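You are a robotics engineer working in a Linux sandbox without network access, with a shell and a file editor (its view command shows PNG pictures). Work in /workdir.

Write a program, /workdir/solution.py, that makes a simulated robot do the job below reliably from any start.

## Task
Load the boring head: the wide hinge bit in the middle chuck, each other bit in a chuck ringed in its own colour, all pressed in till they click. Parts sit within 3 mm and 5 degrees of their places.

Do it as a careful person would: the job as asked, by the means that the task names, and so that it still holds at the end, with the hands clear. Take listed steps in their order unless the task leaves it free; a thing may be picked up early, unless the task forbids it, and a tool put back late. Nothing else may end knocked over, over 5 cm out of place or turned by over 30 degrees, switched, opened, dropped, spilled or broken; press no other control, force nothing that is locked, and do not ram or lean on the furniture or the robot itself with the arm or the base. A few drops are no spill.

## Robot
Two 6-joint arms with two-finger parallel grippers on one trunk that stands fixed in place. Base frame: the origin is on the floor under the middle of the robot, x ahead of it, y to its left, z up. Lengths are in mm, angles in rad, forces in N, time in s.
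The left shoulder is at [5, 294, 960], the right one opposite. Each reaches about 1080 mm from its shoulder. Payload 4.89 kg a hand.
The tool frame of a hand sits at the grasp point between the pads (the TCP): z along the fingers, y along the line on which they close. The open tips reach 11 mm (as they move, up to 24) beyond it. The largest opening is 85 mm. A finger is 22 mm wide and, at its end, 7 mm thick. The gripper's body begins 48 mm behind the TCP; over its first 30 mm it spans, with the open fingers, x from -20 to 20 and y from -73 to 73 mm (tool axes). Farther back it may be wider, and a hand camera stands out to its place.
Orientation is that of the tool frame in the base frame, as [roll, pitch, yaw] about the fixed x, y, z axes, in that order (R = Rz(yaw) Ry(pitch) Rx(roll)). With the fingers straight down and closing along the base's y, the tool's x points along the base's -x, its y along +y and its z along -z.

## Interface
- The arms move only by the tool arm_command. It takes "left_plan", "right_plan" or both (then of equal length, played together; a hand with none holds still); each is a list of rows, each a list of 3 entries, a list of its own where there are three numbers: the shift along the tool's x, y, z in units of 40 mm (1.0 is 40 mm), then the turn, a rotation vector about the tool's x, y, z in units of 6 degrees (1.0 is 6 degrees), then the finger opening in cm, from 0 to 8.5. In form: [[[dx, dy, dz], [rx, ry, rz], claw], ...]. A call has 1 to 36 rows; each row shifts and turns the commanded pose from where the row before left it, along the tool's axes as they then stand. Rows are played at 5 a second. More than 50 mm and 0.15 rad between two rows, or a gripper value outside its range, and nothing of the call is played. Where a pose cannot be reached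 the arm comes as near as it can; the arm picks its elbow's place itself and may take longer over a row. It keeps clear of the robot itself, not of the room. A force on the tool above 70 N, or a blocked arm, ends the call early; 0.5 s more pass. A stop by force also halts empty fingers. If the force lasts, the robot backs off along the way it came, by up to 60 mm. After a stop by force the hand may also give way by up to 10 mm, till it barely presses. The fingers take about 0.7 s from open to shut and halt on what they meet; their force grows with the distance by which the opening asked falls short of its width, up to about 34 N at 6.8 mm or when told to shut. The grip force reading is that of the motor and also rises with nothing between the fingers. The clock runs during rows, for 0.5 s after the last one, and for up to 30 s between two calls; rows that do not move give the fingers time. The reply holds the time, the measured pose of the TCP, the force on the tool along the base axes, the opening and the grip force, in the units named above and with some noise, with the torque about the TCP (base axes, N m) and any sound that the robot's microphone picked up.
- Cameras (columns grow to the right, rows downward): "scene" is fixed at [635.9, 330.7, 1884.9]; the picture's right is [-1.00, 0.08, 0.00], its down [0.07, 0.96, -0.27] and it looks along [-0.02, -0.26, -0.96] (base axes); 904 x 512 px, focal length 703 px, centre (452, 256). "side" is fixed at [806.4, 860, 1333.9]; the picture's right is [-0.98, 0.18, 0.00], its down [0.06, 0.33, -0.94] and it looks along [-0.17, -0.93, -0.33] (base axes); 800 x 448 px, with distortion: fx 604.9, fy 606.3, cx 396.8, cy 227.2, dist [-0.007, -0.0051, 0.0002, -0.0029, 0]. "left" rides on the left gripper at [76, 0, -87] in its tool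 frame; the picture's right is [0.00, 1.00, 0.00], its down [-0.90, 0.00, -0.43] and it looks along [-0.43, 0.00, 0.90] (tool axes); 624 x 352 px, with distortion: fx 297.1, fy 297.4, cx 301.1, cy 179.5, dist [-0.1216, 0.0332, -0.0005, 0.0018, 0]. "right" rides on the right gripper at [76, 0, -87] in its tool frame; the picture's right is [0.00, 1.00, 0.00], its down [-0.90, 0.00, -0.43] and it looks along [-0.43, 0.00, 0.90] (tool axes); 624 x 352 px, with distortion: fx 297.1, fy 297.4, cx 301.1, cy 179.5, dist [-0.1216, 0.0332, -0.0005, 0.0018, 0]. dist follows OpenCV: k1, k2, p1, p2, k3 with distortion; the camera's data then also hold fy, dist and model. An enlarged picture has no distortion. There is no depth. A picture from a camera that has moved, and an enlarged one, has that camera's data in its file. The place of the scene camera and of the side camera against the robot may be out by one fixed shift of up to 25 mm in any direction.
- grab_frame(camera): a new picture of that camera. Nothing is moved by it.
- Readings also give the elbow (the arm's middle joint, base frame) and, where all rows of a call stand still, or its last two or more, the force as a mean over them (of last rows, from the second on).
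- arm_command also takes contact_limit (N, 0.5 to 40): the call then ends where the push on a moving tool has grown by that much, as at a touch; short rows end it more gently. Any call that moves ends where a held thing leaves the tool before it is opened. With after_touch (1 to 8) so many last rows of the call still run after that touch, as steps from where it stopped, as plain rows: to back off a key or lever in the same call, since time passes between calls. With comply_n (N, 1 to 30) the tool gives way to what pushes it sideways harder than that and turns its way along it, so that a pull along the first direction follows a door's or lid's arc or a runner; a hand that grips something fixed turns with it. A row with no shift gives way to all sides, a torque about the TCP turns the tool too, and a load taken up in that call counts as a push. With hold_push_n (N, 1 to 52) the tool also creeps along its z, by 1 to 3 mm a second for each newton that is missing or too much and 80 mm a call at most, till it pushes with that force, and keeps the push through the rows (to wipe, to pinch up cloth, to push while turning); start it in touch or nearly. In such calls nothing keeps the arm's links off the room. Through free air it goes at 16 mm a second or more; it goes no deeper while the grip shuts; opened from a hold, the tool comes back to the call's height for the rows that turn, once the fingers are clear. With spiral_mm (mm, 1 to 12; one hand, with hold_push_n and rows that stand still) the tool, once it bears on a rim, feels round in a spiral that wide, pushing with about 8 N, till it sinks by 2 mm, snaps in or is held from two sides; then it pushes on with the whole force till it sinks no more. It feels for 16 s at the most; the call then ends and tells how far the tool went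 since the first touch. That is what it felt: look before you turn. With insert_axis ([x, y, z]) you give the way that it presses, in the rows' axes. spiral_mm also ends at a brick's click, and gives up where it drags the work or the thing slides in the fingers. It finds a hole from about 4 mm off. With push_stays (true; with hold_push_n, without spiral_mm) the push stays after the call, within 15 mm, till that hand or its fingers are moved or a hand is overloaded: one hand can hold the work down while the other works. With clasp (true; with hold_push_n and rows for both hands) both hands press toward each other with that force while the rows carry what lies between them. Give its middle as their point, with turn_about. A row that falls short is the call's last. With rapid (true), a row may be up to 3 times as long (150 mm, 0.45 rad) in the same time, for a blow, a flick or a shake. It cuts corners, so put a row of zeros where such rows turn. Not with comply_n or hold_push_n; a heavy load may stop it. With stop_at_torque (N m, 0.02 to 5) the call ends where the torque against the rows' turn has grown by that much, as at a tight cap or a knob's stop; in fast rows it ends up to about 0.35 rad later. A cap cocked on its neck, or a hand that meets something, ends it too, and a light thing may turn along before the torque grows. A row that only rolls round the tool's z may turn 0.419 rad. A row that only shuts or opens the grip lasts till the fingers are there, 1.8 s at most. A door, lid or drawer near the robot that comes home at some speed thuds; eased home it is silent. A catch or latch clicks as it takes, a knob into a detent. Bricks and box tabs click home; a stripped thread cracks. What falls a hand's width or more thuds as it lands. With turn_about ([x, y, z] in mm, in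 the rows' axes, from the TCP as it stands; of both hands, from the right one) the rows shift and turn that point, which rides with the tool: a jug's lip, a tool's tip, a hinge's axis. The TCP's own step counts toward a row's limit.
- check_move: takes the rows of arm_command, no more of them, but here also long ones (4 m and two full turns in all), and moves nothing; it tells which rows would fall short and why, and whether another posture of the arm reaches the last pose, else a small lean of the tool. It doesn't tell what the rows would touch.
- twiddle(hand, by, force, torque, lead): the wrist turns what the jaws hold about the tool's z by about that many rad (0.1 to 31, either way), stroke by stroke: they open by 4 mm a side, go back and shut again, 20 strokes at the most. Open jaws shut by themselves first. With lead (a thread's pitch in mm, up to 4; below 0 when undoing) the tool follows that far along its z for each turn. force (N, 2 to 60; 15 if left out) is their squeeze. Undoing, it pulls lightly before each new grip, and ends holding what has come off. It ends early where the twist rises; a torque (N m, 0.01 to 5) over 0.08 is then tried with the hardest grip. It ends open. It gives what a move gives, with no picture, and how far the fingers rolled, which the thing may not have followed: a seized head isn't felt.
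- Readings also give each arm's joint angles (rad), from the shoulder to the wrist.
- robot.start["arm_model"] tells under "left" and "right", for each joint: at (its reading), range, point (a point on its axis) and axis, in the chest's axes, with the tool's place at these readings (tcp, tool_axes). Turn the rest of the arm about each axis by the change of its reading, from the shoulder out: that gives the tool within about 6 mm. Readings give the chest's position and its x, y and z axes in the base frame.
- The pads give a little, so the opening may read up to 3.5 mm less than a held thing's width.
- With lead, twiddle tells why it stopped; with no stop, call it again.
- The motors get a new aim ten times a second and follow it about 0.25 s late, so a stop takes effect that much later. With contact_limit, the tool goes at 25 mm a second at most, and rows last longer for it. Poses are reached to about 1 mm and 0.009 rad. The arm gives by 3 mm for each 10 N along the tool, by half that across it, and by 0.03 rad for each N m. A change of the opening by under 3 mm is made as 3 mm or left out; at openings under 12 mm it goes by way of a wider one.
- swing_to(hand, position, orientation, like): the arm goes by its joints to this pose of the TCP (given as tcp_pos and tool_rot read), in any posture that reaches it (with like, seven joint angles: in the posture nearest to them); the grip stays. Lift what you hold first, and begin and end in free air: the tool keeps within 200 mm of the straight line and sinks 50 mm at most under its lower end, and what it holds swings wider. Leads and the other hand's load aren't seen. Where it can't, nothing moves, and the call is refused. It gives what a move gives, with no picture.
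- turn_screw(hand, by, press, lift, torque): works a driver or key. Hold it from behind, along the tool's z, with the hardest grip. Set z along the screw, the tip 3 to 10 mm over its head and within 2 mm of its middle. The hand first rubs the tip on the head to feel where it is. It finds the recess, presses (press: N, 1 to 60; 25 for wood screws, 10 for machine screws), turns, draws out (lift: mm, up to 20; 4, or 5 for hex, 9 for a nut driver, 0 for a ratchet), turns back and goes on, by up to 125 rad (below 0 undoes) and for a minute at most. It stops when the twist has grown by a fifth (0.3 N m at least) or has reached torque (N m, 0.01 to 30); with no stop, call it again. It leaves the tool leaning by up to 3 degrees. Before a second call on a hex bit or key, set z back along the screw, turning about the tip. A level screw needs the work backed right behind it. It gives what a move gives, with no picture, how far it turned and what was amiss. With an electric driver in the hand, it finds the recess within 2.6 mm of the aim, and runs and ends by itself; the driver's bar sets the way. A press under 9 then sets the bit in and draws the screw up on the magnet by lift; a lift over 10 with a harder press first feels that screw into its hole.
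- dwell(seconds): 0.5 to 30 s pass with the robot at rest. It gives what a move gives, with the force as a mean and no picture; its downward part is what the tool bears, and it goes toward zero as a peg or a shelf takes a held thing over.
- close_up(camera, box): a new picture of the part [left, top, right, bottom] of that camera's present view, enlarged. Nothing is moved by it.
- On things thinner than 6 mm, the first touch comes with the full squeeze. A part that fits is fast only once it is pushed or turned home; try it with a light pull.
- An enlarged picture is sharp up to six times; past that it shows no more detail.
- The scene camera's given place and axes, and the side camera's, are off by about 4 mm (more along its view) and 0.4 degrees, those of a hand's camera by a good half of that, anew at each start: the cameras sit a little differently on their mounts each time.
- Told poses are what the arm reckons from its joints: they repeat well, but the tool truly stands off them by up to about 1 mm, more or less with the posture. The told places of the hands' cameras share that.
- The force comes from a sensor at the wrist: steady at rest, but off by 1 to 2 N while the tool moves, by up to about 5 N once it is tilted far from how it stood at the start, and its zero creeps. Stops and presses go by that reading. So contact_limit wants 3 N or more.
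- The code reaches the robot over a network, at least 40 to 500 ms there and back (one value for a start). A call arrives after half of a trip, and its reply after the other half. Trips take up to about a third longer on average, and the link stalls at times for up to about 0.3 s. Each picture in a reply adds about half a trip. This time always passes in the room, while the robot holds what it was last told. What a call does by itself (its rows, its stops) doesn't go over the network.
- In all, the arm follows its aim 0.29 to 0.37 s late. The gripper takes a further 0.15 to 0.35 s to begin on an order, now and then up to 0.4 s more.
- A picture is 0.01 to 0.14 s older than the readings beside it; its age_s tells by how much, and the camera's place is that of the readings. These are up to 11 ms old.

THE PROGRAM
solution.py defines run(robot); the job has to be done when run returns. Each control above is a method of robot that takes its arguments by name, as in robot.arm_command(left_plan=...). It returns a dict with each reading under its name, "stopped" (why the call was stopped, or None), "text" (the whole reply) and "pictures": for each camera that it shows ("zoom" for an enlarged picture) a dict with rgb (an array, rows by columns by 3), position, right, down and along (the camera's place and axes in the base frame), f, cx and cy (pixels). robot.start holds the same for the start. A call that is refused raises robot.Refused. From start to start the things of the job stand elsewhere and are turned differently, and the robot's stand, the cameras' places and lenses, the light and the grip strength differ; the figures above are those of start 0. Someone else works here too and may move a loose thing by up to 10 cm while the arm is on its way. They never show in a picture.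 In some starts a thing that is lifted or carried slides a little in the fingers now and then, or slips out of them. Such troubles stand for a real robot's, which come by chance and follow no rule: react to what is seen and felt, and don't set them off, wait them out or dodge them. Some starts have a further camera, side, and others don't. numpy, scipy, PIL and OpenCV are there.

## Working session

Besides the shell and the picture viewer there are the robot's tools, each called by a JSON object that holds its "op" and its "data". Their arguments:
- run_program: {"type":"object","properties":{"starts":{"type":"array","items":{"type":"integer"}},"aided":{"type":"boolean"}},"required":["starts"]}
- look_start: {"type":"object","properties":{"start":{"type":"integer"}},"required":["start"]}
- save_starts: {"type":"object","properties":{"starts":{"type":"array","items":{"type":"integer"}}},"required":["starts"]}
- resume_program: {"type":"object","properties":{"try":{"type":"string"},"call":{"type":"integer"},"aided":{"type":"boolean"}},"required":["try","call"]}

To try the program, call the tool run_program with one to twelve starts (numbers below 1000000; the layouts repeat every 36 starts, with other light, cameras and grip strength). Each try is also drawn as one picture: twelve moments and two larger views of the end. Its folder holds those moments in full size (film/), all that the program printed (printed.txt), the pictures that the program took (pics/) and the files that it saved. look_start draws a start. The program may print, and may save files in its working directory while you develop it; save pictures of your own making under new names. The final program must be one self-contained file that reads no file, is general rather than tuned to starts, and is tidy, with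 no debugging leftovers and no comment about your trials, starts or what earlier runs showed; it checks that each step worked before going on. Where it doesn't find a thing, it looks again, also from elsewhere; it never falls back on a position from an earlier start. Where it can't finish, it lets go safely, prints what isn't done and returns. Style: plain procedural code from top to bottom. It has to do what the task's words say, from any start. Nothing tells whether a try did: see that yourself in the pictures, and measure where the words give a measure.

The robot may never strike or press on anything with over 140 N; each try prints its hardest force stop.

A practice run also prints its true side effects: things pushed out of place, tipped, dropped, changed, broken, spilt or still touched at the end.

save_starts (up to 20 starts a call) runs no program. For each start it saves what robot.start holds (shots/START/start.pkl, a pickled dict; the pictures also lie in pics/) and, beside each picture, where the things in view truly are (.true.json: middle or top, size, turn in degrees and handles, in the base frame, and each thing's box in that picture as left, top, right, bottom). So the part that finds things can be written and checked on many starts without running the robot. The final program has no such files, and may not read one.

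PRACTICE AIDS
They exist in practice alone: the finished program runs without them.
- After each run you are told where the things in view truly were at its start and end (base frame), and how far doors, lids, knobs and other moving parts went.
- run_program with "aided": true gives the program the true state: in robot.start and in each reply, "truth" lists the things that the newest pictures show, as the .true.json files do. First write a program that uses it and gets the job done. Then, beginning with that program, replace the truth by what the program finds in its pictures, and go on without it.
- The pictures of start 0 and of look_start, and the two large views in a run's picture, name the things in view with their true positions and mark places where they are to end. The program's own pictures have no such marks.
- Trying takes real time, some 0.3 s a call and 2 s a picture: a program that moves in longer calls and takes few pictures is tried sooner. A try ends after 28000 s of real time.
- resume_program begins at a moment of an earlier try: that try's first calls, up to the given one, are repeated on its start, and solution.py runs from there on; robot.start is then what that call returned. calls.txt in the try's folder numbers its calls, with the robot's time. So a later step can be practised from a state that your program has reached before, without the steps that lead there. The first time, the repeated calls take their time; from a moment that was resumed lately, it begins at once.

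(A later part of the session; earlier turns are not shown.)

{"op": "run_program", "data": {"starts": [131,132,133,134,135,136,137,138,139,140,141,142]}}

```text
start 131: the program ran to its end; ended at 468 s after 200 calls; force stops 0; side effects: none; picture: runs/039_start131/film.png
truly, at the start (base frame, mm): red dowel bit middle [809.0, 120.0, 949.0], turned -48.0 degrees; black dowel bit middle [707.0, 28.0, 949.0], turned -48.0 degrees; red dowel bit middle [775.0, 89.0, 949.0], turned -48.0 degrees; hinge bit middle [854.0, 218.0, 912.0], turned -160.0 degrees; red dowel bit middle [672.0, -3.0, 949.0], turned -48.0 degrees; black dowel bit middle [844.0, 150.0, 949.0], turned -48.0 degrees; red dowel bit middle [741.0, 58.0, 949.0], turned -48.0 degrees; bit block middle [775.0, 89.0, 915.0], turned -138.0 degrees
truly, at the end (base frame, mm): red dowel bit middle [717.0, -75.0, 1007.0], turned -41.0 degrees; black dowel bit middle [830.0, 38.0, 1007.0], turned -35.0 degrees; red dowel bit middle [762.0, -29.0, 1007.0], turned -50.0 degrees; hinge bit middle [785.0, -7.0, 1006.0], turned -122.0 degrees; red dowel bit middle [853.0, 61.0, 1007.0], turned -44.0 degrees; black dowel bit middle [740.0, -52.0, 1007.0], turned -52.0 degrees; red dowel bit middle [807.0, 16.0, 1007.0], turned -37.0 degrees
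All the bits have clicked in. (#200)
END calls 200 real 762 (#200)

start 132: the program ran to its end; ended at 418 s after 203 calls; force stops 0; side effects: none; picture: runs/039_start132/film.png
truly, at the start (base frame, mm): red dowel bit middle [772.0, 129.0, 949.0], turned -50.0 degrees; black dowel bit middle [666.0, 41.0, 949.0], turned -50.0 degrees; red dowel bit middle [737.0, 100.0, 949.0], turned -50.0 degrees; hinge bit middle [819.0, 228.0, 912.0], turned 63.0 degrees; red dowel bit middle [631.0, 11.0, 949.0], turned -50.0 degrees; black dowel bit middle [807.0, 159.0, 949.0], turned -50.0 degrees; red dowel bit middle [701.0, 70.0, 949.0], turned -50.0 degrees; bit block middle [737.0, 100.0, 915.0], turned -140.0 degrees
truly, at the end (base frame, mm): red dowel bit middle [752.0, -39.0, 1007.0], turned -9.0 degrees; black dowel bit middle [865.0, 74.0, 1007.0], turned -8.0 degrees; red dowel bit middle [798.0, 6.0, 1007.0], turned -55.0 degrees; hinge bit middle [820.0, 28.0, 1006.0], turned -162.0 degrees; red dowel bit middle [888.0, 96.0, 1007.0], turned -38.0 degrees; black dowel bit middle [775.0, -17.0, 1007.0], turned 47.0 degrees; red dowel bit middle [842.0, 51.0, 1007.0], turned -4.0 degrees
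All the bits have clicked in. (#203)
END calls 203 real 679 (#203)

start 133: the program ran to its end; ended at 453 s after 219 calls; force stops 0; side effects: none; picture: runs/039_start133/film.png
truly, at the start (base frame, mm): red dowel bit middle [742.0, 50.0, 949.0], turned -44.0 degrees; black dowel bit middle [647.0, -49.0, 949.0], turned -44.0 degrees; red dowel bit middle [710.0, 17.0, 949.0], turned -44.0 degrees; hinge bit middle [872.0, 103.0, 912.0], turned 138.0 degrees; red dowel bit middle [615.0, -83.0, 949.0], turned -44.0 degrees; black dowel bit middle [774.0, 83.0, 949.0], turned -44.0 degrees; red dowel bit middle [679.0, -16.0, 949.0], turned -44.0 degrees
truly, at the end (base frame, mm): red dowel bit middle [717.0, -145.0, 1007.0], turned -39.0 degrees; black dowel bit middle [830.0, -32.0, 1007.0], turned -30.0 degrees; red dowel bit middle [762.0, -100.0, 1007.0], turned -55.0 degrees; hinge bit middle [785.0, -77.0, 1006.0], turned -25.0 degrees; red dowel bit middle [853.0, -10.0, 1007.0], turned -49.0 degrees; black dowel bit middle [740.0, -123.0, 1007.0], turned -54.0 degrees; red dowel bit middle [808.0, -55.0, 1007.0], turned -35.0 degrees
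Trouble: the bit is not in the fingers (#169)
All the bits have clicked in. (#219)
END calls 219 real 751 (#219)

start 134: the program ran to its end; ended at 728 s after 375 calls; force stops 0; side effects: head bit on the floor; picture: runs/039_start134/film.png
truly, at the start (base frame, mm): red dowel bit middle [812.0, 36.0, 949.0], turned -50.0 degrees; black dowel bit middle [706.0, -53.0, 949.0], turned -50.0 degrees; red dowel bit middle [777.0, 6.0, 949.0], turned -50.0 degrees; hinge bit middle [853.0, 128.0, 912.0], turned 170.0 degrees; red dowel bit middle [671.0, -82.0, 949.0], turned -50.0 degrees; black dowel bit middle [848.0, 65.0, 949.0], turned -50.0 degrees; red dowel bit middle [742.0, -23.0, 949.0], turned -50.0 degrees
truly, at the end (base frame, mm): red dowel bit middle [753.0, -181.0, 1007.0], turned -33.0 degrees; black dowel bit middle [866.0, -68.0, 1007.0], turned -34.0 degrees; red dowel bit middle [798.0, -136.0, 1007.0], turned -59.0 degrees; hinge bit middle [579.0, -77.0, 12.0], turned -140.0 degrees; red dowel bit middle [888.0, -45.0, 1006.0], turned -55.0 degrees; black dowel bit middle [775.0, -158.0, 1007.0], turned -55.0 degrees; red dowel bit middle [843.0, -90.0, 1007.0], turned -34.0 degrees
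Trouble: the bit is not in the fingers (#166)
Trouble: no hinge bit is to be seen (#267)
Trouble: no hinge bit is to be seen (#373)
Not done: no bit has clicked into chucks [3]. (#375)
END calls 375 real 1351 (#375)

start 135: the program ran to its end; ended at 414 s after 201 calls; force stops 0; side effects: none; picture: runs/039_start135/film.png
truly, at the start (base frame, mm): red dowel bit middle [790.0, 243.0, 949.0], turned -44.0 degrees; black dowel bit middle [694.0, 143.0, 949.0], turned -44.0 degrees; red dowel bit middle [758.0, 209.0, 949.0], turned -44.0 degrees; hinge bit middle [797.0, 162.0, 912.0], turned 84.0 degrees; red dowel bit middle [662.0, 110.0, 949.0], turned -44.0 degrees; black dowel bit middle [821.0, 276.0, 949.0], turned -44.0 degrees; red dowel bit middle [726.0, 176.0, 949.0], turned -44.0 degrees
truly, at the end (base frame, mm): red dowel bit middle [717.0, -4.0, 1007.0], turned -2.0 degrees; black dowel bit middle [830.0, 109.0, 1007.0], turned -3.0 degrees; red dowel bit middle [762.0, 41.0, 1007.0], turned -59.0 degrees; hinge bit middle [785.0, 64.0, 1006.0], turned 165.0 degrees; red dowel bit middle [853.0, 131.0, 1007.0], turned -43.0 degrees; black dowel bit middle [740.0, 18.0, 1006.0], turned -48.0 degrees; red dowel bit middle [807.0, 86.0, 1007.0], turned -4.0 degrees
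All the bits have clicked in. (#201)
END calls 201 real 668 (#201)

start 136: the program ran to its end; ended at 730 s after 264 calls; force stops 0; side effects: none; picture: runs/039_start136/film.png
truly, at the start (base frame, mm): red dowel bit middle [800.0, 31.0, 949.0], turned -43.0 degrees; black dowel bit middle [706.0, -70.0, 949.0], turned -43.0 degrees; red dowel bit middle [769.0, -3.0, 949.0], turned -43.0 degrees; hinge bit middle [938.0, 48.0, 912.0], turned -58.0 degrees; red dowel bit middle [675.0, -104.0, 949.0], turned -43.0 degrees; black dowel bit middle [831.0, 65.0, 949.0], turned -43.0 degrees; red dowel bit middle [737.0, -36.0, 949.0], turned -43.0 degrees
truly, at the end (base frame, mm): red dowel bit middle [752.0, -181.0, 1007.0], turned -37.0 degrees; black dowel bit middle [866.0, -68.0, 1007.0], turned -33.0 degrees; red dowel bit middle [798.0, -136.0, 1007.0], turned -55.0 degrees; hinge bit middle [820.0, -113.0, 1006.0], turned -40.0 degrees; red dowel bit middle [888.0, -45.0, 1007.0], turned -45.0 degrees; black dowel bit middle [775.0, -158.0, 1007.0], turned -53.0 degrees; red dowel bit middle [843.0, -90.0, 1007.0], turned -31.0 degrees
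Trouble: the fingers did not close on the hinge bit (#179)
Trouble: the hinge bit cannot be taken as planned (#202)
All the bits have clicked in. (#264)
END calls 264 real 1063 (#264)

start 137: the program ran to its end; ended at 571 s after 245 calls; force stops 0; side effects: none; picture: runs/039_start137/film.png
truly, at the start (base frame, mm): red dowel bit middle [811.0, 70.0, 949.0], turned -58.0 degrees; black dowel bit middle [694.0, -3.0, 949.0], turned -58.0 degrees; red dowel bit middle [772.0, 46.0, 949.0], turned -58.0 degrees; hinge bit middle [807.0, 128.0, 912.0], turned 77.0 degrees; red dowel bit middle [655.0, -27.0, 949.0], turned -58.0 degrees; black dowel bit middle [850.0, 94.0, 949.0], turned -58.0 degrees; red dowel bit middle [733.0, 22.0, 949.0], turned -58.0 degrees; bit block middle [772.0, 46.0, 915.0], turned -148.0 degrees
truly, at the end (base frame, mm): red dowel bit middle [717.0, -145.0, 1007.0], turned -52.0 degrees; black dowel bit middle [830.0, -32.0, 1007.0], turned -47.0 degrees; red dowel bit middle [762.0, -100.0, 1007.0], turned -68.0 degrees; hinge bit middle [785.0, -78.0, 1006.0], turned 84.0 degrees; red dowel bit middle [853.0, -10.0, 1007.0], turned -62.0 degrees; black dowel bit middle [740.0, -123.0, 1007.0], turned -34.0 degrees; red dowel bit middle [807.0, -55.0, 1007.0], turned -47.0 degrees
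Trouble: the bit is not in the fingers (#115)
Trouble: the bit is not in the fingers (#179)
Trouble: the fingers did not close on the hinge bit (#193)
All the bits have clicked in. (#245)
END calls 245 real 907 (#245)

start 138: the program ran to its end; ended at 518 s after 206 calls; force stops 0; side effects: none; picture: runs/039_start138/film.png
truly, at the start (base frame, mm): red dowel bit middle [836.0, 184.0, 949.0], turned -48.0 degrees; black dowel bit middle [734.0, 91.0, 949.0], turned -48.0 degrees; red dowel bit middle [802.0, 153.0, 949.0], turned -48.0 degrees; hinge bit middle [910.0, 305.0, 912.0], turned 140.0 degrees; red dowel bit middle [700.0, 60.0, 949.0], turned -48.0 degrees; black dowel bit middle [870.0, 215.0, 949.0], turned -48.0 degrees; red dowel bit middle [768.0, 122.0, 949.0], turned -48.0 degrees; bit block middle [802.0, 153.0, 915.0], turned -138.0 degrees
truly, at the end (base frame, mm): red dowel bit middle [752.0, -39.0, 1007.0], turned -6.0 degrees; black dowel bit middle [866.0, 74.0, 1006.0], turned -6.0 degrees; red dowel bit middle [798.0, 6.0, 1007.0], turned -57.0 degrees; hinge bit middle [820.0, 29.0, 1006.0], turned -99.0 degrees; red dowel bit middle [888.0, 96.0, 1007.0], turned -41.0 degrees; black dowel bit middle [775.0, -17.0, 1007.0], turned 44.0 degrees; red dowel bit middle [843.0, 51.0, 1007.0], turned -5.0 degrees
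All the bits have clicked in. (#206)
END calls 206 real 817 (#206)

start 139: the program ran to its end; ended at 425 s after 200 calls; force stops 0; side effects: none; picture: runs/039_start139/film.png
truly, at the start (base frame, mm): red dowel bit middle [720.0, 175.0, 949.0], turned -48.0 degrees; black dowel bit middle [618.0, 82.0, 949.0], turned -48.0 degrees; red dowel bit middle [686.0, 144.0, 949.0], turned -48.0 degrees; hinge bit middle [792.0, 142.0, 912.0], turned -87.0 degrees; red dowel bit middle [584.0, 51.0, 949.0], turned -48.0 degrees; black dowel bit middle [754.0, 206.0, 949.0], turned -48.0 degrees; red dowel bit middle [652.0, 113.0, 949.0], turned -48.0 degrees; bit block middle [686.0, 144.0, 915.0], turned -138.0 degrees
truly, at the end (base frame, mm): red dowel bit middle [717.0, -4.0, 1007.0], turned -1.0 degrees; black dowel bit middle [830.0, 109.0, 1007.0], turned 0.0 degrees; red dowel bit middle [762.0, 41.0, 1007.0], turned -50.0 degrees; hinge bit middle [785.0, 64.0, 1006.0], turned -102.0 degrees; red dowel bit middle [853.0, 131.0, 1007.0], turned -33.0 degrees; black dowel bit middle [740.0, 18.0, 1007.0], turned 49.0 degrees; red dowel bit middle [807.0, 86.0, 1007.0], turned 5.0 degrees
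All the bits have clicked in. (#200)
END calls 200 real 697 (#200)

start 140: the program ran to its end; ended at 412 s after 200 calls; force stops 0; side effects: none; picture: runs/039_start140/film.png
truly, at the start (base frame, mm): red dowel bit middle [739.0, 166.0, 949.0], turned -40.0 degrees; black dowel bit middle [649.0, 61.0, 949.0], turned -40.0 degrees; red dowel bit middle [709.0, 131.0, 949.0], turned -40.0 degrees; hinge bit middle [823.0, 328.0, 912.0], turned 177.0 degrees; red dowel bit middle [619.0, 26.0, 949.0], turned -40.0 degrees; black dowel bit middle [769.0, 201.0, 949.0], turned -40.0 degrees; red dowel bit middle [679.0, 96.0, 949.0], turned -40.0 degrees; bench dog middle [826.0, -159.0, 898.0], turned -45.0 degrees
truly, at the end (base frame, mm): red dowel bit middle [717.0, -4.0, 1007.0], turned 2.0 degrees; black dowel bit middle [830.0, 109.0, 1007.0], turned 11.0 degrees; red dowel bit middle [762.0, 41.0, 1007.0], turned -44.0 degrees; hinge bit middle [785.0, 64.0, 1006.0], turned -158.0 degrees; red dowel bit middle [853.0, 132.0, 1007.0], turned -27.0 degrees; black dowel bit middle [740.0, 18.0, 1007.0], turned 47.0 degrees; red dowel bit middle [808.0, 86.0, 1007.0], turned 11.0 degrees
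All the bits have clicked in. (#200)
END calls 200 real 669 (#200)

start 141: the program ran to its end; ended at 494 s after 230 calls; force stops 0; side effects: none; picture: runs/039_start141/film.png
truly, at the start (base frame, mm): red dowel bit middle [797.0, 30.0, 949.0], turned -50.0 degrees; black dowel bit middle [691.0, -59.0, 949.0], turned -50.0 degrees; red dowel bit middle [761.0, 1.0, 949.0], turned -50.0 degrees; hinge bit middle [889.0, 38.0, 912.0], turned -138.0 degrees; red dowel bit middle [656.0, -88.0, 949.0], turned -50.0 degrees; black dowel bit middle [832.0, 60.0, 949.0], turned -50.0 degrees; red dowel bit middle [726.0, -29.0, 949.0], turned -50.0 degrees
truly, at the end (base frame, mm): red dowel bit middle [682.0, -181.0, 1007.0], turned -37.0 degrees; black dowel bit middle [795.0, -68.0, 1007.0], turned -30.0 degrees; red dowel bit middle [727.0, -136.0, 1007.0], turned -56.0 degrees; hinge bit middle [749.0, -113.0, 1006.0], turned 135.0 degrees; red dowel bit middle [817.0, -45.0, 1007.0], turned -49.0 degrees; black dowel bit middle [704.0, -158.0, 1007.0], turned -55.0 degrees; red dowel bit middle [772.0, -91.0, 1007.0], turned -35.0 degrees
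Trouble: the fingers did not close on the hinge bit (#187)
All the bits have clicked in. (#230)
END calls 230 real 803 (#230)

start 142: the program ran to its end; ended at 471 s after 212 calls; force stops 0; side effects: none; picture: runs/039_start142/film.png
truly, at the start (base frame, mm): red dowel bit middle [781.0, 230.0, 949.0], turned -43.0 degrees; black dowel bit middle [687.0, 129.0, 949.0], turned -43.0 degrees; red dowel bit middle [750.0, 196.0, 949.0], turned -43.0 degrees; hinge bit middle [877.0, 183.0, 914.0], turned 17.0 degrees; red dowel bit middle [656.0, 95.0, 949.0], turned -43.0 degrees; black dowel bit middle [812.0, 264.0, 949.0], turned -43.0 degrees; red dowel bit middle [718.0, 163.0, 949.0], turned -43.0 degrees; bit block middle [750.0, 196.0, 915.0], turned -133.0 degrees
truly, at the end (base frame, mm): red dowel bit middle [717.0, -5.0, 1007.0], turned -7.0 degrees; black dowel bit middle [830.0, 109.0, 1007.0], turned -1.0 degrees; red dowel bit middle [762.0, 41.0, 1007.0], turned -57.0 degrees; hinge bit middle [785.0, 64.0, 1006.0], turned -168.0 degrees; red dowel bit middle [853.0, 131.0, 1007.0], turned -33.0 degrees; black dowel bit middle [740.0, 18.0, 1007.0], turned -52.0 degrees; red dowel bit middle [807.0, 86.0, 1007.0], turned 2.0 degrees
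All the bits have clicked in. (#212)
END calls 212 real 727 (#212)
```

```bash
cd /workdir && cat dev/show.sh; dev/show.sh runs/039_start134 148 172 | cut -c1-230
```

```text
#!/bin/bash
# show.sh RUN FROM TO  (call numbers)
awk -v a=$2 -v b=$3 '{if(match($0,/#[0-9]+/)) n=substr($0,RSTART+1,RLENGTH-1)+0; if(n>=a&&n<=b)print}' /workdir/runs/$1/log.txt | grep -v "lying" | awk '/fit #/{k=$2; if(k!=p&&best)print best; if(k!=p||$5>s){best=$0;s=$5}; p=k; next} {if(best)print best; best=""; p=""; print}' | cut -c1-170awk: fatal: cannot open file `/workdir/runs/runs/039_start134/log.txt' for reading: No such file or directory
```

View /workdir/runs/039_start134/film.png

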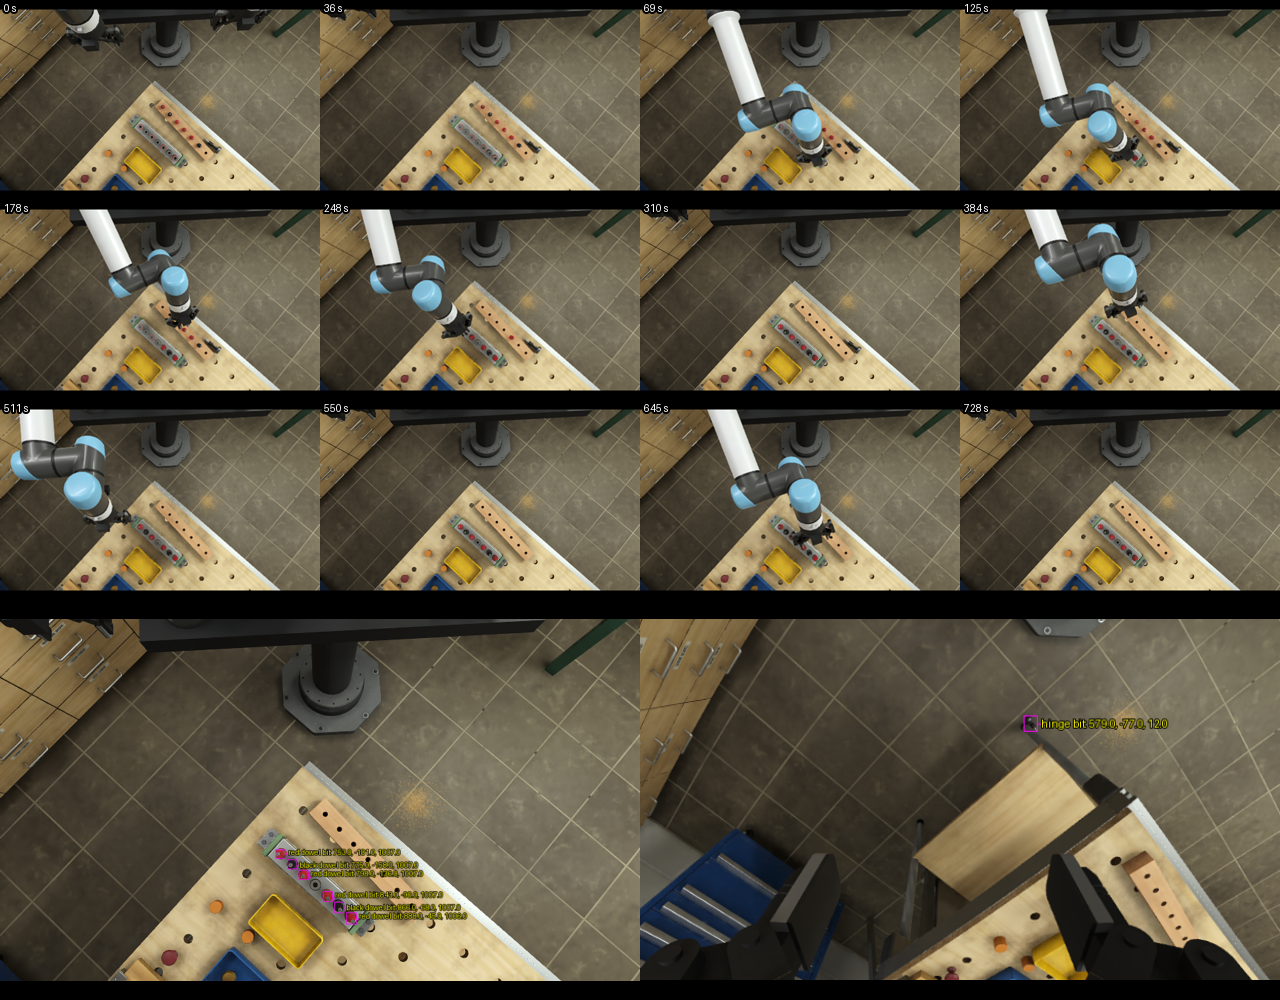

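```bash
cd /workdir && dev/show.sh 039_start134 150 172; echo; dev/show.sh 039_start136 160 250
```

```text
   #150 t297 r rows 1 at [ 748.3 -184.2 1035.1] az40/t30 err [ 0.4  0.1 -3.2] F [ 0.8 -0.3  2.7] w 7.6/41  
   #151 t299 r rows 0 at [ 747.4 -184.1 1034.1] az40/t30 err  F [ 0.8 -0.2  0.1] w 22.4/0  
   #152 t301 r rows 4 at [ 730.6 -199.1 1073.1] az40/t30 err [ 0.4 -0.5  0. ] F [-0.3  0.  -1. ] w 22.4/0  
   fit #153 red share 0.68 foot [ 753.1 -181.5  967.4] moved [ 0.2 -0.   0.8] turned 0.3 head -61 slope 89.7 
LOAD 3 call 153 real 490
   #154 t306 r rows 21 at [ 399.9 -449.3 1260.3] az17/t0 err [-0.1 -0.   0.3] F [0.  0.9 0.2] w 22.4/0  
   rack #156 [777.6   5.6 929.6] 39.60 share 0.95 ooooooo []
RACK (array([777.6,   5.6, 929.6]), np.float64(0.6911542880036897)) []
   fit #159 hinge share 0.76 foot [827.3  99.8 904.7] moved [-2.   4.4  0.2] turned 2.0 head 46 slope 9.8 
PLAN left w12 axis [0. 1. 0.] pick az-3/t15 -2.9 total -18.3 to [ 703.2 -163.7  904.5] h180
   #161 t338 l rows 25 at [ 845.1  157.8 1025.3] az-3/t15 err [0.7 2.  0.7] F [-0.6  0.6  0.1] w 51.2/0  
   fit #162 hinge share 0.74 foot [827.4 100.3 905. ] moved [0.8 6.  0.4] turned 0.7 head 48 slope 11.3 
   #163 t342 l rows 7 at [852.6 155.4 990.6] az-1/t15 err [-0.3 -0.1  0. ] F [0.1 0.1 0.4] w 26.4/0  
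   #164 t345 l rows 8 at [864.3 154.4 947.3] az-1/t15 err [-0.1 -0.9  0.2] F [-0.1 -0.2  0.4] w 26.4/0 contact_limit 
   #165 t347 l rows 0 at [864.5 155.1 947.4] az-2/t15 err  F [0.1 0.4 0.6] w 11.9/40  
   #166 t349 l rows 4 at [864.3 155.1 972.7] az-2/t15 err [-0.2  0.   0.3] F [ 0.4 -0.2 -0.5] w 0.0/30  stopped in row 5 (left hand): the held thing left the tool
Trouble: the bit is not in the fingers
   #167 t351 l rows 4 at [ 853.2  155.7 1015.9] az-2/t15 err [ 0.4  0.2 -0.3] F [ 0.   0.1 -0.1] w 0.0/30  heard: thud
   #168 t357 l rows 25 at [ 399.4  449.  1261. ] az61/t0 err [-0.6 -0.5  1. ] F [ 0.1 -0.2  0.1] w 0.0/30  
LOAD 3 call 168 real 598
   rack #170 [777.5   5.5 929.6] 39.61 share 0.94 ooooooo []
RACK (array([777.5,   5.5, 929.6]), np.float64(0.6913237033996561)) []

   #161 t389 l rows 28 at [ 897.8   81.7 1024.9] az-1/t25 err [1.  1.6 0.1] F [-0.4 -0.2 -0.8] w 51.1/0  
   fit #162 hinge share 0.70 foot [921.9  13.4 904.6] moved [-0.1  0.5 -0.1] turned 0.3 head 65 slope 10.6 
   #163 t394 l rows 7 at [914.8  80.5 985.8] az-1/t25 err [-0.4 -0.   0.1] F [-0.5 -0.5 -0.3] w 26.5/0  
   #164 t397 l rows 8 at [933.8  80.4 944.9] az-1/t25 err [-0.3  0.2  0.1] F [-0.8 -0.3 -0.6] w 26.5/0 contact_limit 
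   #165 t400 l rows 0 at [934.   80.5 944. ] az-1/t25 err  F [-0.4  0.  -0.6] w 12.1/31  
   #166 t402 l rows 4 at [934.2  80.3 969.4] az-1/t25 err [ 0.2 -0.2  0.4] F [-0.1 -0.5 -2.2] w 12.1/31  
   #167 t405 l rows 11 at [944.5 161.6 969.3] az30/t28 err [ 0.5 -0.3  0.2] F [-0.2 -0.9 -2.9] w 12.1/31  
   #168 t409 l rows 17 at [943.8 162.5 943.2] az30/t28 err [-0.2  0.6  7.1] F [-0.2 -0.3 -1.1] w 12.1/31 contact_limit stopped in row 16 (left hand): the force on the too
   #169 t412 l rows 0 at [943.8 162.5 943.2] az30/t28 err  F [-0.2 -0.5 -1.5] w 26.5/0  
   #170 t414 l rows 4 at [925.3 151.4 982.6] az30/t28 err [-0.3 -0.4 -0.4] F [ 0.  -0.3 -1.9] w 26.5/0  
PLAN left w35 axis [-0.6  0.  -0.8] pick az-79/t39 -5.5 total -11.5 
   #171 t421 l rows 28 at [ 398.9  448.  1259.4] az90/t0 err [-1.  -1.4 -0.6] F [ 0.1 -0.5 -0.2] w 26.5/0  
PLAN left w12 axis [0. 1. 0.] pick az31/t28 -3.6 total -20.5 to [959.1   6.9 904.7] h100
   #173 t436 l rows 27 at [ 947.2  246.4 1015. ] az-79/t40 err [ 0.6 -0.   1.6] F [-0.3 -0.8  0.8] w 74.9/0  
   fit #174 hinge share 0.77 foot [972.7  99.  906. ] moved [-0.1 -8.1  1.3] turned 1.4 head 99 slope 10.0 
   #175 t442 l rows 8 at [955.  205.6 963.3] az-79/t40 err [ 0.3 -0.1  0.2] F [-0.9 -0.5  1. ] w 48.8/0  
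   #176 t445 l rows 8 at [960.7 177.2 928.5] az-79/t40 err [ 0.4 -0.2 -0.1] F [-0.5 -0.7  1. ] w 48.8/0 contact_limit 
   #177 t447 l rows 0 at [960.7 177.2 928.7] az-79/t40 err  F [-0.7 -1.3  0.9] w 0.0/23  
   #178 t450 l rows 0 at [960.7 177.2 928.6] az-79/t40 err  F [-0.5 -1.6  0.8] w 49.7/0  
   #179 t452 l rows 4 at [954.3 205.3 963.2] az-79/t40 err [-0.6 -0.3  0.2] F [-0.3 -1.   0.3] w 49.7/0  
Trouble: the fingers did not close on the hinge bit
   #180 t454 l rows 4 at [949.3 233.6 998.3] az-79/t40 err [ 0.8 -0.1  0.7] F [-0.5 -1.1  0.7] w 49.7/0  
   #181 t460 l rows 27 at [ 400.3  449.5 1260.9] az-152/t0 err [0.4 0.1 0.9] F [-0.4 -0.5 -0.4] w 49.7/0  
LOAD 3 call 181 real 737
   rack #183 [769.   -2.7 929.8] 46.95 share 0.96 ooooooo []
RACK (array([769. ,  -2.7, 929.8]), np.float64(0.8194523089213656)) []
   fit #186 hinge share 0.79 foot [1048.8  113.9  904.7] moved [ 1.4  3.8 -0. ] turned 2.8 head -129 slope 10.9 
PLAN left w12 axis [ 0. -1.  0.] pick az-52/t40 -4.3 total -20.2 to [1009.7  142.7  904.7] h-140
   #188 t492 l rows 28 at [ 944.9  132.8 1023.5] az-52/t40 err [ 0.  -0.2 -0.3] F [-0.7 -1.1  0.2] w 49.7/0  
   fit #189 hinge share 0.78 foot [1048.6  114.4  905.2] moved [-0.2  0.5  0.5] turned 0.5 head -129 slope 10.9 
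   #190 t497 l rows 8 at [969.7 101.3 974.4] az-52/t40 err [-0.5  0.1 -0.1] F [-0.6 -1.2  0. ] w 25.6/0  
   #191 t500 l rows 8 at [987.8  77.4 940.1] az-52/t40 err [-0.1 -0.7 -0. ] F [-0.6 -0.7  0.3] w 25.6/0 contact_limit 
   #192 t503 l rows 0 at [987.8  77.5 940.3] az-52/t40 err  F [-0.4 -0.8  0.6] w 12.1/30  
   #193 t505 l rows 4 at [988.   77.2 965.6] az-53/t40 err [ 0.2 -0.3  0.3] F [-1.1 -0.9 -1. ] w 12.1/31  
   #194 t507 l rows 8 at [946.3 115.5 968.3] az-68/t32 err [0.4 0.5 0.5] F [-0.4 -1.1 -0.8] w 12.1/31  
   #195 t511 l rows 17 at [945.2 115.2 943.7] az-68/t32 err [-0.7  0.2  8.9] F [-0.4 -0.7  1.5] w 12.1/31 contact_limit stopped in row 15 (left hand): the force on the to
   #196 t514 l rows 0 at [945.2 115.2 943.8] az-68/t32 err  F [-0.8 -0.8  1. ] w 26.5/0  
   #197 t516 l rows 4 at [936.6 136.7 981.5] az-68/t32 err [ 0.3 -0.6 -0.5] F [-0.5 -1.2  0.4] w 26.5/0  
PLAN left w35 axis [-0.6  0.  -0.8] pick az39/t39 -5.9 total -11.1 
   #198 t523 l rows 28 at [ 399.3  445.  1262.6] az90/t0 err [-0.6 -4.4  2.6] F [-0.2 -0.3 -0.4] w 26.5/0  
   #199 t525 l rows 6 at [ 399.6  450.  1261.1] az-119/t0 err [-0.3  0.6  1.1] F [-0.8 -0.2 -0.5] w 26.5/0  
PLAN left w12 axis [0. 1. 0.] pick az-66/t34 -4.4 total -18.7 to [977.7 136.8 904.7] h120
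   #201 t540 l rows 30 at [ 893.7   47.4 1011.9] az39/t39 err [-1.1 -0.9 -1.5] F [-0.9 -0.4 -2.5] w 74.9/0  
   fit #202 hinge share 0.72 foot [1014.1  137.5  905.2] moved [ 3.6 -1.5  0.5] turned 7.6 head -128 slope 10.2 
Trouble: the hinge bit cannot be taken as planned
   #203 t544 l rows 4 at [ 871.7   29.4 1046.7] az39/t39 err [ 0.3 -0.1  0. ] F [-0.6 -0.5 -2.6] w 74.9/0  
   #204 t551 l rows 30 at [ 398.3  447.3 1259.9] az119/t0 err [-1.6 -2.1 -0.1] F [-0.1 -0.5 -0.1] w 74.9/0  
LOAD 3 call 204 real 855
   rack #206 [769.   -2.7 929.8] 46.96 share 0.97 ooooooo []
RACK (array([769. ,  -2.7, 929.8]), np.float64(0.8195292920258634)) []
   fit #209 hinge share 0.76 foot [1013.2  138.4  905.3] moved [2.6 4.1 0.6] turned 4.8 head -127 slope 9.7 
PLAN left w35 axis [-0.9  0.  -0.5] pick az19/t25 -9.3 total -16.6 
PLAN left w12 axis [ 0. -1.  0.] pick az-52/t34 -3.7 total -18.4 to [977.5 136.7 904.7] h120
   #211 t579 l rows 27 at [ 929.7  135.9 1026.7] az-51/t35 err [ 0.5 -0.2  1.9] F [-0.7 -0.6  0.1] w 50.8/0  
   fit #212 hinge share 0.70 foot [1013.2  138.4  905.1] moved [ 0.  -0.1 -0.2] turned 1.0 head -128 slope 10.6 
   #213 t584 l rows 7 at [947.3 115.2 984.1] az-53/t35 err [ 0.2 -0.4  0.1] F [-1.1 -0.7  1. ] w 25.6/0  
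   #214 t587 l rows 8 at [962.   95.1 946.7] az-53/t35 err [-0.6  0.2 -0.5] F [-0.9 -0.8  0.2] w 25.6/0 contact_limit 
   #215 t590 l rows 0 at [962.   95.1 946.8] az-53/t35 err  F [-1.1 -0.9  0.4] w 12.1/30  
   #216 t592 l rows 4 at [962.1  95.1 972.4] az-53/t35 err [0.1 0.  0.6] F [-0.7 -0.6 -1.2] w 12.1/31  
   #217 t598 l rows 27 at [928.7 184.4 969.1] az51/t28 err [-0.3 -0.4 -0.2] F [-0.6 -0.3 -3.2] w 12.1/30  
   #218 t602 l rows 17 at [929.4 184.1 944.5] az51/t28 err [ 0.4 -0.7  8.2] F [-0.3 -0.1 -1.4] w 12.1/31 contact_limit stopped in row 15 (left hand): the force on the too
   #219 t604 l rows 0 at [929.4 184.1 944.6] az51/t28 err  F [-0.1 -0.1 -2. ] w 26.5/0  
   #220 t607 l rows 4 at [916.  167.6 983.9] az51/t28 err [ 0.   0.  -0.4] F [-0.7  0.  -1.9] w 26.5/0  
PLAN left w35 axis [-0.8  0.  -0.6] pick az-63/t29 -4.1 total -9.6 
   #222 t620 l rows 51 at [ 914.2  250.7 1024.9] az-63/t29 err [-0.3 -0.5  0.1] F [-0.8 -0.7  0.4] w 74.0/0  
   fit #223 hinge share 0.75 foot [978.  134.7 905.8] moved [ 2.5 -1.7  1.1] turned 3.4 head 117 slope 10.0 
   #224 t625 l rows 8 at [931.7 223.7 968.8] az-63/t30 err [-0.5  0.2  0.1] F [-1.  -0.6  0.9] w 48.8/0  
   #225 t628 l rows 8 at [942.5 203.1 929.5] az-63/t30 err [ 0.1 -0.4 -0.2] F [-1.  -0.5  0.7] w 48.8/0 contact_limit 
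   #226 t631 l rows 0 at [942.5 203.3 929.7] az-63/t30 err  F [-0.9 -0.3  1. ] w 34.7/30  
   #227 t633 l rows 4 at [942.7 203.3 954. ] az-63/t30 err [ 0.2  0.  -0.7] F [-0.3 -1.  -0.8] w 34.7/30  
   #228 t642 l rows 33 at [ 810.9 -116.3 1101. ] az25/t50 err [-0.5  0.9  1.2] F [-1.  -0.5 -3.1] w 34.7/31  
   fit #229 hinge share 0.72 foot [ 820.6 -112.7 1021.3] moved [ 1.2 -0.3  0.4] turned 0.8 head 126 slope 89.4 
   #230 t646 l rows 8 at [ 811.8 -116.8 1069.1] az24/t50 err [ 0.4  0.2 -0.1] F [-0.9 -0.8 -3. ] w 34.7/31 contact_limit 
   #231 t647 l rows 0 at [ 811.8 -116.8 1069.1] az24/t50 err  F [-0.8 -0.7 -3. ] w 34.7/31  
   #232 t650 l rows 5 at [ 811.1 -116.7 1066.2] az24/t51 err [-0.7  0.1  7.6] F [-0.7 -0.6  7.9] w 34.7/31  
   #233 t653 l rows 7 at [ 812.7 -116.3 1066.3] az24/t51 err [ 0.2 -0.1  0.1] F [-1.2 -0.9  7.6] w 34.7/31  
   #234 t656 l rows 7 at [ 809.9 -117.7 1066.4] az24/t51 err [-0.1 -0.2  0.1] F [-1.  -0.2  7.7] w 34.7/31  
   #235 t659 l rows 7 at [ 812.7 -118.  1066.3] az24/t51 err [ 0.3 -0.1 -0.1] F [-0.8 -0.1  7.8] w 34.7/30  
   #236 t662 l rows 7 at [ 812.1 -115.7 1066.3] az24/t51 err [ 0.4 -0.   0. ] F [-0.4 -0.7  8.3] w 34.7/31  
   #237 t665 l rows 7 at [ 810.7 -118.1 1066.3] az24/t51 err [-0.9  0.4  0. ] F [-0.8  0.1  7.6] w 34.7/31  
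   #238 t669 l rows 7 at [ 810.5 -116.2 1066.3] az24/t51 err [ 0.7 -0.3  0. ] F [-0.5 -1.2  8.7] w 34.7/31  
   #239 t672 l rows 7 at [ 814.  -115.7 1066.3] az24/t51 err [-0.2  0.2  0. ] F [-0.5 -0.8  7.8] w 34.7/31  
   #240 t675 l rows 7 at [ 809.  -118.1 1066.3] az24/t51 err [ 0.3 -0.   0. ] F [-0.9 -0.2  6.5] w 34.7/31  
   #241 t678 l rows 7 at [ 814.5 -117.  1066.3] az24/t51 err [0.4 0.2 0. ] F [-0.6 -1.   7. ] w 34.7/31  
   #242 t681 l rows 7 at [ 813.1 -115.1 1066.3] az24/t51 err [-0.2 -0.3  0. ] F [-1.3 -0.5  6.2] w 34.7/31  
   #243 t684 l rows 7 at [ 810.6 -118.8 1066.4] az24/t51 err [0.5 0.3 0.1] F [-0.9 -0.3  6.2] w 34.7/31  
   #244 t687 l rows 7 at [ 810.  -116.9 1060.4] az24/t50 err [ 0.6 -0.3 -6. ] F [-0.1 -1.1 -1.9] w 34.7/30  
   #245 t689 l rows 1 at [ 809.9 -117.  1058.8] az24/t50 err [-0.3  0.   1.9] F [-0.2 -0.9  1.8] w 34.7/31  
   #246 t691 l rows 1 at [ 809.9 -117.  1053.9] az24/t50 err [-0.2  0.1 -1.4] F [ 0.2 -1.1 -0.3] w 34.7/31  
   #247 t693 l rows 1 at [ 809.9 -117.  1053.9] az24/t50 err [ 0.5 -0.1 -0.5] F [ 0.  -1.  -0.3] w 34.7/31  
   fit #248 hinge share 0.74 foot [ 821.  -111.9  974.4] moved [ 0.5  1.1 -0.1] turned 0.5 head -158 slope 89.5 
   #249 t696 l rows 0 at [ 809.7 -116.7 1053.5] az24/t50 err  F [-0.9 -1.  -2.3] w 49.7/0  
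   #250 t698 l rows 5 at [ 809.9 -116.5 1088.5] az24/t50 err [ 0.2  0.2 -0.6] F [-0.6 -1.  -2.6] w 49.7/0  
```

```bash
cd /workdir && dev/show.sh 039_start137 170 203; echo; dev/show.sh 039_start141 170 197; grep -c "did not close" runs/0{23,30,31}_*/log.txt | grep -v ':0'
```

```text
   fit #171 hinge share 0.70 foot [843.5 136.2 904.9] moved [-1.4 -3.2  0. ] turned 5.2 head -167 slope 10.2 
PLAN left w35 axis [-0.5  0.  -0.9] pick az8/t50 -10.1 total -14.6 
PLAN left w12 axis [ 0. -1.  0.] pick az-128/t13 -3.1 total -15.7 to [882.6 168.2 904.8] h180
   #173 t372 l rows 24 at [ 788.3  145.5 1025.1] az-128/t13 err [-0.3  0.6  0.2] F [0.4 0.4 0.8] w 51.2/0  
   fit #174 hinge share 0.72 foot [844.8 134.5 904.4] moved [ 1.2 -1.5 -0.9] turned 0.6 head -168 slope 10.7 
   #175 t377 l rows 7 at [786.2 138.1 992. ] az-129/t14 err [ 0.4 -0.4  0.3] F [0.3 0.6 0.9] w 26.4/0  
   #176 t379 l rows 8 at [779.5 130.7 947.3] az-129/t14 err [ 0.3  0.6 -0.7] F [0.1 0.1 0.9] w 26.4/0 contact_limit 
   #177 t382 l rows 0 at [779.4 130.7 947.5] az-129/t14 err  F [-0.1  0.   1.6] w 11.9/27  
   #178 t383 l rows 4 at [779.1 130.9 972.5] az-129/t14 err [-0.3  0.2  0. ] F [ 0.4  0.5 -0.7] w 11.9/28  
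   #179 t386 l rows 8 at [817.8 179.2 972.8] az-134/t15 err [-0.2 -0.3  0.4] F [0.  0.1 1.6] w 0.0/20  stopped in row 8 (left hand): the held thing left the tool
Trouble: the bit is not in the fingers
   #180 t387 l rows 4 at [ 825.3  187.8 1016.2] az-134/t15 err [-0.6  0.2 -0. ] F [0.9 0.9 0. ] w 0.0/21  
   #181 t393 l rows 24 at [ 400.4  448.9 1258.8] az-8/t0 err [ 0.3 -0.3 -1.4] F [ 0.9 -0.1 -0.4] w 0.0/21  
LOAD 3 call 181 real 670
   rack #183 [771.5  45.3 929.9] 32.06 share 0.91 ooooooo []
RACK (array([771.5,  45.3, 929.9]), np.float64(0.5594687944799779)) []
   fit #186 hinge share 0.76 foot [874.7 164.9 905.4] moved [-10.1  -1.9   0.6] turned 1.9 head -170 slope 10.1 
PLAN right w35 axis [-0.6  0.  -0.8] pick az11/t40 -5.6 total -9.7 
   #187 t419 r rows 36 at [ 727.   137.5 1012.2] az11/t40 err [-0.4  0.3 -0.3] F [ 1.3  0.1 -2.3] w 74.9/0  
   fit #188 hinge share 0.78 foot [876.9 163.3 904.5] moved [-6.  -6.2 -0.3] turned 7.8 head -170 slope 10.7 
   #189 t424 r rows 8 at [771.  144.  963.9] az11/t39 err [0.2 0.2 0.5] F [ 1.3  0.3 -2.1] w 48.8/0  
   #190 t427 r rows 8 at [798.7 148.6 928.2] az11/t39 err [-0.1 -0.7 -0.4] F [ 0.9  0.1 -1.9] w 48.8/0 contact_limit 
   #191 t429 r rows 0 at [798.8 148.8 928.2] az11/t39 err  F [ 1.5  0.1 -2. ] w 0.0/22  
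   #192 t431 r rows 0 at [798.8 148.9 928.2] az11/t39 err  F [ 1.4 -0.1 -2.1] w 48.8/0  
   #193 t433 r rows 4 at [770.7 143.8 962.7] az11/t39 err [-0.2  0.3 -0.4] F [ 1.9 -0.3 -2.3] w 48.8/0  
Trouble: the fingers did not close on the hinge bit
   #194 t435 r rows 4 at [742.7 137.5 997.9] az11/t39 err [-0.1 -0.9  0.3] F [ 2.1 -0.4 -2.4] w 48.8/0  
   #195 t443 r rows 36 at [ 400.5 -449.9 1258.9] az57/t0 err [ 0.4 -0.3 -1.3] F [ 1.5  0.  -0.5] w 48.8/0  
LOAD 3 call 195 real 741
   rack #197 [771.6  45.1 929.9] 32.01 share 0.91 ooooooo []
RACK (array([771.6,  45.1, 929.9]), np.float64(0.5586271585216016)) []
   fit #200 hinge share 0.72 foot [926.9 177.3 904.9] moved [-2.6 -1.8  0. ] turned 4.3 head -160 slope 10.2 
PLAN left w12 axis [0. 1. 0.] pick az-96/t23 -3.6 total -17.5 to [784.3 100.8 904.8] h60
   #202 t471 l rows 25 at [ 863.2  205.5 1023.9] az-96/t23 err [ 0.4  2.  -1. ] F [0.  1.1 1.1] w 51.2/0  

   fit #170 hinge share 0.73 foot [849.3  37.7 905.9] moved [-8.8  0.9  1.3] turned 2.7 head -1 slope 8.6 
   #171 t344 l rows 7 at [910.4  65.8 987.2] az-70/t23 err [ 0.3  1.  -0.3] F [-1.4  0.3 -0.3] w 26.3/0  
   #172 t346 l rows 8 at [916.2  48.5 946.4] az-70/t23 err [0.  0.1 0.4] F [-1.  -0.1  0.2] w 26.3/0 contact_limit 
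   #173 t348 l rows 0 at [916.5  47.7 946.5] az-70/t23 err  F [-1.   0.4 -0.5] w 11.8/37  
   #174 t350 l rows 4 at [916.6  48.2 971.4] az-70/t23 err [ 0.1  0.5 -0.1] F [-1.3 -0.5 -1.6] w 11.8/37  
   #176 t359 l rows 37 at [786.4 135.1 974.2] az-138/t14 err [-0.6  0.1 -0.5] F [ 0.5 -0.2 -1. ] w 11.8/37  
   #177 t363 l rows 17 at [787.6 135.1 948.5] az-137/t14 err [0.6 0.1 6.8] F [ 0.5 -0.3 -0.3] w 11.8/37 contact_limit stopped in row 16 (left hand): the force on the tool
   #178 t365 l rows 0 at [787.7 135.1 948.5] az-137/t14 err  F [ 0.5 -0.2  1. ] w 26.3/0  
   #179 t367 l rows 4 at [794.9 142.7 992.1] az-137/t14 err [-0.8  0.3 -0.1] F [ 0.4 -0.3 -0.3] w 26.3/0  
PLAN right w35 axis [-0.6  0.  -0.8] pick az0/t39 -5.3 total -8.7 
   #180 t373 l rows 24 at [ 400.7  450.2 1259.2] az-123/t0 err [ 0.9  0.9 -0.9] F [ 0.7 -0.8 -0.3] w 26.3/0  
   #181 t381 r rows 35 at [ 702.7  130.  1014.5] az-0/t39 err [-0.5  0.4  0.7] F [ 0.6  0.4 -0.7] w 74.4/0  
   fit #182 hinge share 0.81 foot [852.8 131.1 906.1] moved [7.9 1.5 1. ] turned 1.6 head 178 slope 10.3 
   #183 t386 r rows 8 at [745.6 133.1 963.8] az-1/t40 err [ 0.8 -0.6  0.1] F [-0.4  1.   0. ] w 49.2/0  
   #184 t388 r rows 8 at [773.4 133.9 929. ] az-0/t40 err [-0.2  0.7 -0. ] F [-0.3  0.7 -0.4] w 49.2/0 contact_limit 
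   #185 t391 r rows 0 at [773.4 133.7 929.1] az-1/t40 err  F [ 0.4  0.5 -0.9] w 0.0/27  
   #186 t393 r rows 0 at [773.4 133.7 929.1] az-1/t40 err  F [ 0.4  0.8 -1. ] w 49.2/0  
   #187 t394 r rows 4 at [744.8 133.8 963.6] az-1/t40 err [ 0.2 -0.2 -0.1] F [ 0.5  0.6 -1.1] w 49.2/0  
Trouble: the fingers did not close on the hinge bit
   #188 t396 r rows 4 at [716.3 134.9 997.6] az-1/t40 err [ 0.3  0.8 -0.6] F [ 0.6  0.8 -0.9] w 49.2/0  
   #189 t404 r rows 35 at [ 399.  -448.6 1261. ] az90/t0 err [-0.8  0.9  0.9] F [-0.3 -0.3 -0.6] w 49.2/0  
LOAD 3 call 189 real 667
   rack #191 [763.6  -1.6 930.2] 39.24 share 0.94 ooooooo []
RACK (array([763.6,  -1.6, 930.2]), np.float64(0.6849330200193733)) []
   fit #194 hinge share 0.06 foot [487.2 -66.7 905.3] moved [-3.   1.   0.2] turned 4.8 head 91 slope 10.3 
   fit #195 hinge share 0.14 foot [773.3 -44.4 902.7] moved [ 3. -7. -0.] turned 1.7 head 37 slope 49.1 
   fit #196 hinge share 0.14 foot [816.3   4.5 901.8] moved [ 3.6 -3.2 -0. ] turned 2.2 head -116 slope 64.3 
runs/023_start108/log.txt:1
```

```bash
cd /workdir && cat dev/res.sh dev/resume.py; dev/show.sh 039_start141 196 205; grep -B8 -A12 "did not close" runs/023_start108/log.txt | grep -v lying | cut -c1-170 | head -40; sed -n 180,190p runs/039_start141/calls.txt | cut -c1-200
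```

```text
#!/bin/bash
cd /workdir; cat src/*.py dev/log.py dev/resume.py > solution.py; echo "def run(robot): _resume(robot, '$1', $2, $3)" >> solution.py; python3 -m py_compile solution.py

# ---- resume with the state of an earlier run
def _resume(robot, name, n, chucks):
    job = _load(robot, name, n); job.__dict__.setdefault('leeway', 0); job.rack, job.loose, job.blocked = None, [], []
    try:
        for chuck in chucks:
            job.patience, job.leeway = 14, 0
            while job.patience > 0 and not job.grip and not attempt(job, load, chuck):
                attempt(job, free_hand)
                job.patience, job.leeway = job.patience - 1, min(job.leeway + 1.5, 3)
        attempt(job, park)
    except Exception: print('CRASH', _tb.format_exc())
    print('END done', job.done, 'real %.0f' % (_time.time() - _S.t0))
   fit #196 hinge share 0.14 foot [816.3   4.5 901.8] moved [ 3.6 -3.2 -0. ] turned 2.2 head -116 slope 64.3 
   fit #197 hinge share 0.19 foot [483.8  31.  905.4] moved [-3.3 -2.8  0.3] turned 2.9 head -87 slope 10.3 
   fit #198 hinge share 0.17 foot [777.4 -40.2 902. ] moved [ 1.5 -7.9  0.2] turned 0.7 head 34 slope 65.5 
   fit #199 hinge share 0.79 foot [868.2 239.6 905.6] moved [-2.1 -3.1  0.5] turned 0.9 head -103 slope 10.4 
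PLAN left w35 axis [-0.8  0.  -0.6] pick az77/t30 -4.3 total -9.8 
   #200 t429 l rows 26 at [ 837.3  110.3 1025.9] az76/t30 err [-0.6 -1.5  0.7] F [ 1.8 -1.2 -1. ] w 74.4/0  
   fit #201 hinge share 0.74 foot [866.4 240.9 905. ] moved [-3.4 -5.6 -0.6] turned 0.4 head -103 slope 10.0 
   #202 t434 l rows 8 at [844.1 144.2 967.5] az76/t30 err [ 0.2  0.6 -0.2] F [ 2.5 -2.2 -0.8] w 49.2/0  
   #203 t436 l rows 8 at [848.6 164.9 928.4] az76/t30 err [-0.6 -0.5 -0.3] F [ 2.2 -0.7 -0.5] w 49.2/0 contact_limit 
   #204 t438 l rows 0 at [848.6 164.8 928.5] az76/t30 err  F [ 2.1 -0.6 -0.7] w 33.7/37  
   #205 t440 l rows 4 at [849.  164.8 953.3] az76/t30 err [ 0.4  0.  -0.2] F [ 2.  -1.4 -1.7] w 33.7/37  
   fit #227 hinge share 0.72 foot [1024.9  246.   904.3] moved [-0.   0.5  0.1] turned 0.5 head -174 slope 10.0 
   fit #227 hinge share 0.74 foot [1024.4  246.1  905.9] moved [-2.8 -3.7 -0.3] turned 6.1 head -174 slope 10.2 
   #228 t484 l rows 8 at [925.3 237.5 969.5] az4/t30 err [0.4 0.2 0.5] F [ 0.3  0.7 -1.5] w 48.8/0  
   #229 t487 l rows 8 at [947.4 239.1 929.7] az3/t30 err [ 0.1  0.6 -0.3] F [ 0.5  0.2 -0.8] w 48.8/0 contact_limit 
   #230 t489 l rows 0 at [947.4 239.2 929.7] az3/t30 err  F [ 0.6  0.6 -0.5] w 0.0/27  
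   #231 t491 l rows 0 at [947.4 239.1 929.7] az3/t30 err  F [ 0.2  0.9 -0.7] w 49.3/0  
   #232 t493 l rows 4 at [925.1 238.1 967.8] az3/t30 err [ 0.3  0.2 -0.8] F [ 0.1  0.6 -1. ] w 49.6/0  
Trouble: the fingers did not close on the hinge bit
   #233 t495 l rows 4 at [ 902.3  236.6 1007. ] az3/t30 err [-0.2 -0.3  0.3] F [ 0.4  0.5 -1. ] w 49.3/0  
   #234 t502 l rows 33 at [ 400.4  450.6 1260.7] az90/t0 err [0.4 1.1 0.7] F [ 0.2  0.3 -0.2] w 49.3/0  
LOAD 3 call 234 real 757
   rack #236 [801.6  84.2 931.6] 51.58 share 0.96 ooooooo []
RACK (array([801.6,  84.2, 931.6]), np.float64(0.9002409220132396)) []
   fit #239 hinge share 0.74 foot [972.1 105.3 906.1] moved [-2.5  3.2 -0.1] turned 4.1 head 110 slope 10.3 
PLAN left w35 axis [-0.9  0.  -0.5] pick az-71/t20 -7.6 total -14.0 
PLAN left w12 axis [0. 1. 0.] pick az44/t24 -5.1 total -19.4 to [669.5 -71.8 906.3] h120
   #241 t524 l rows 27 at [ 936.1  208.  1027.6] az-72/t20 err [ 0.6 -0.4  1. ] F [ 1.1 -1.  -0.4] w 68.5/0  
180 372.7 s arm_command
181 381.2 s arm_command
182 381.3 s close_up
183 385.8 s arm_command
184 388.4 s arm_command
185 390.7 s arm_command
186 392.8 s arm_command
187 394.5 s arm_command
188 396.2 s arm_command
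189 403.9 s arm_command
190 404.1 s grab_frame
```

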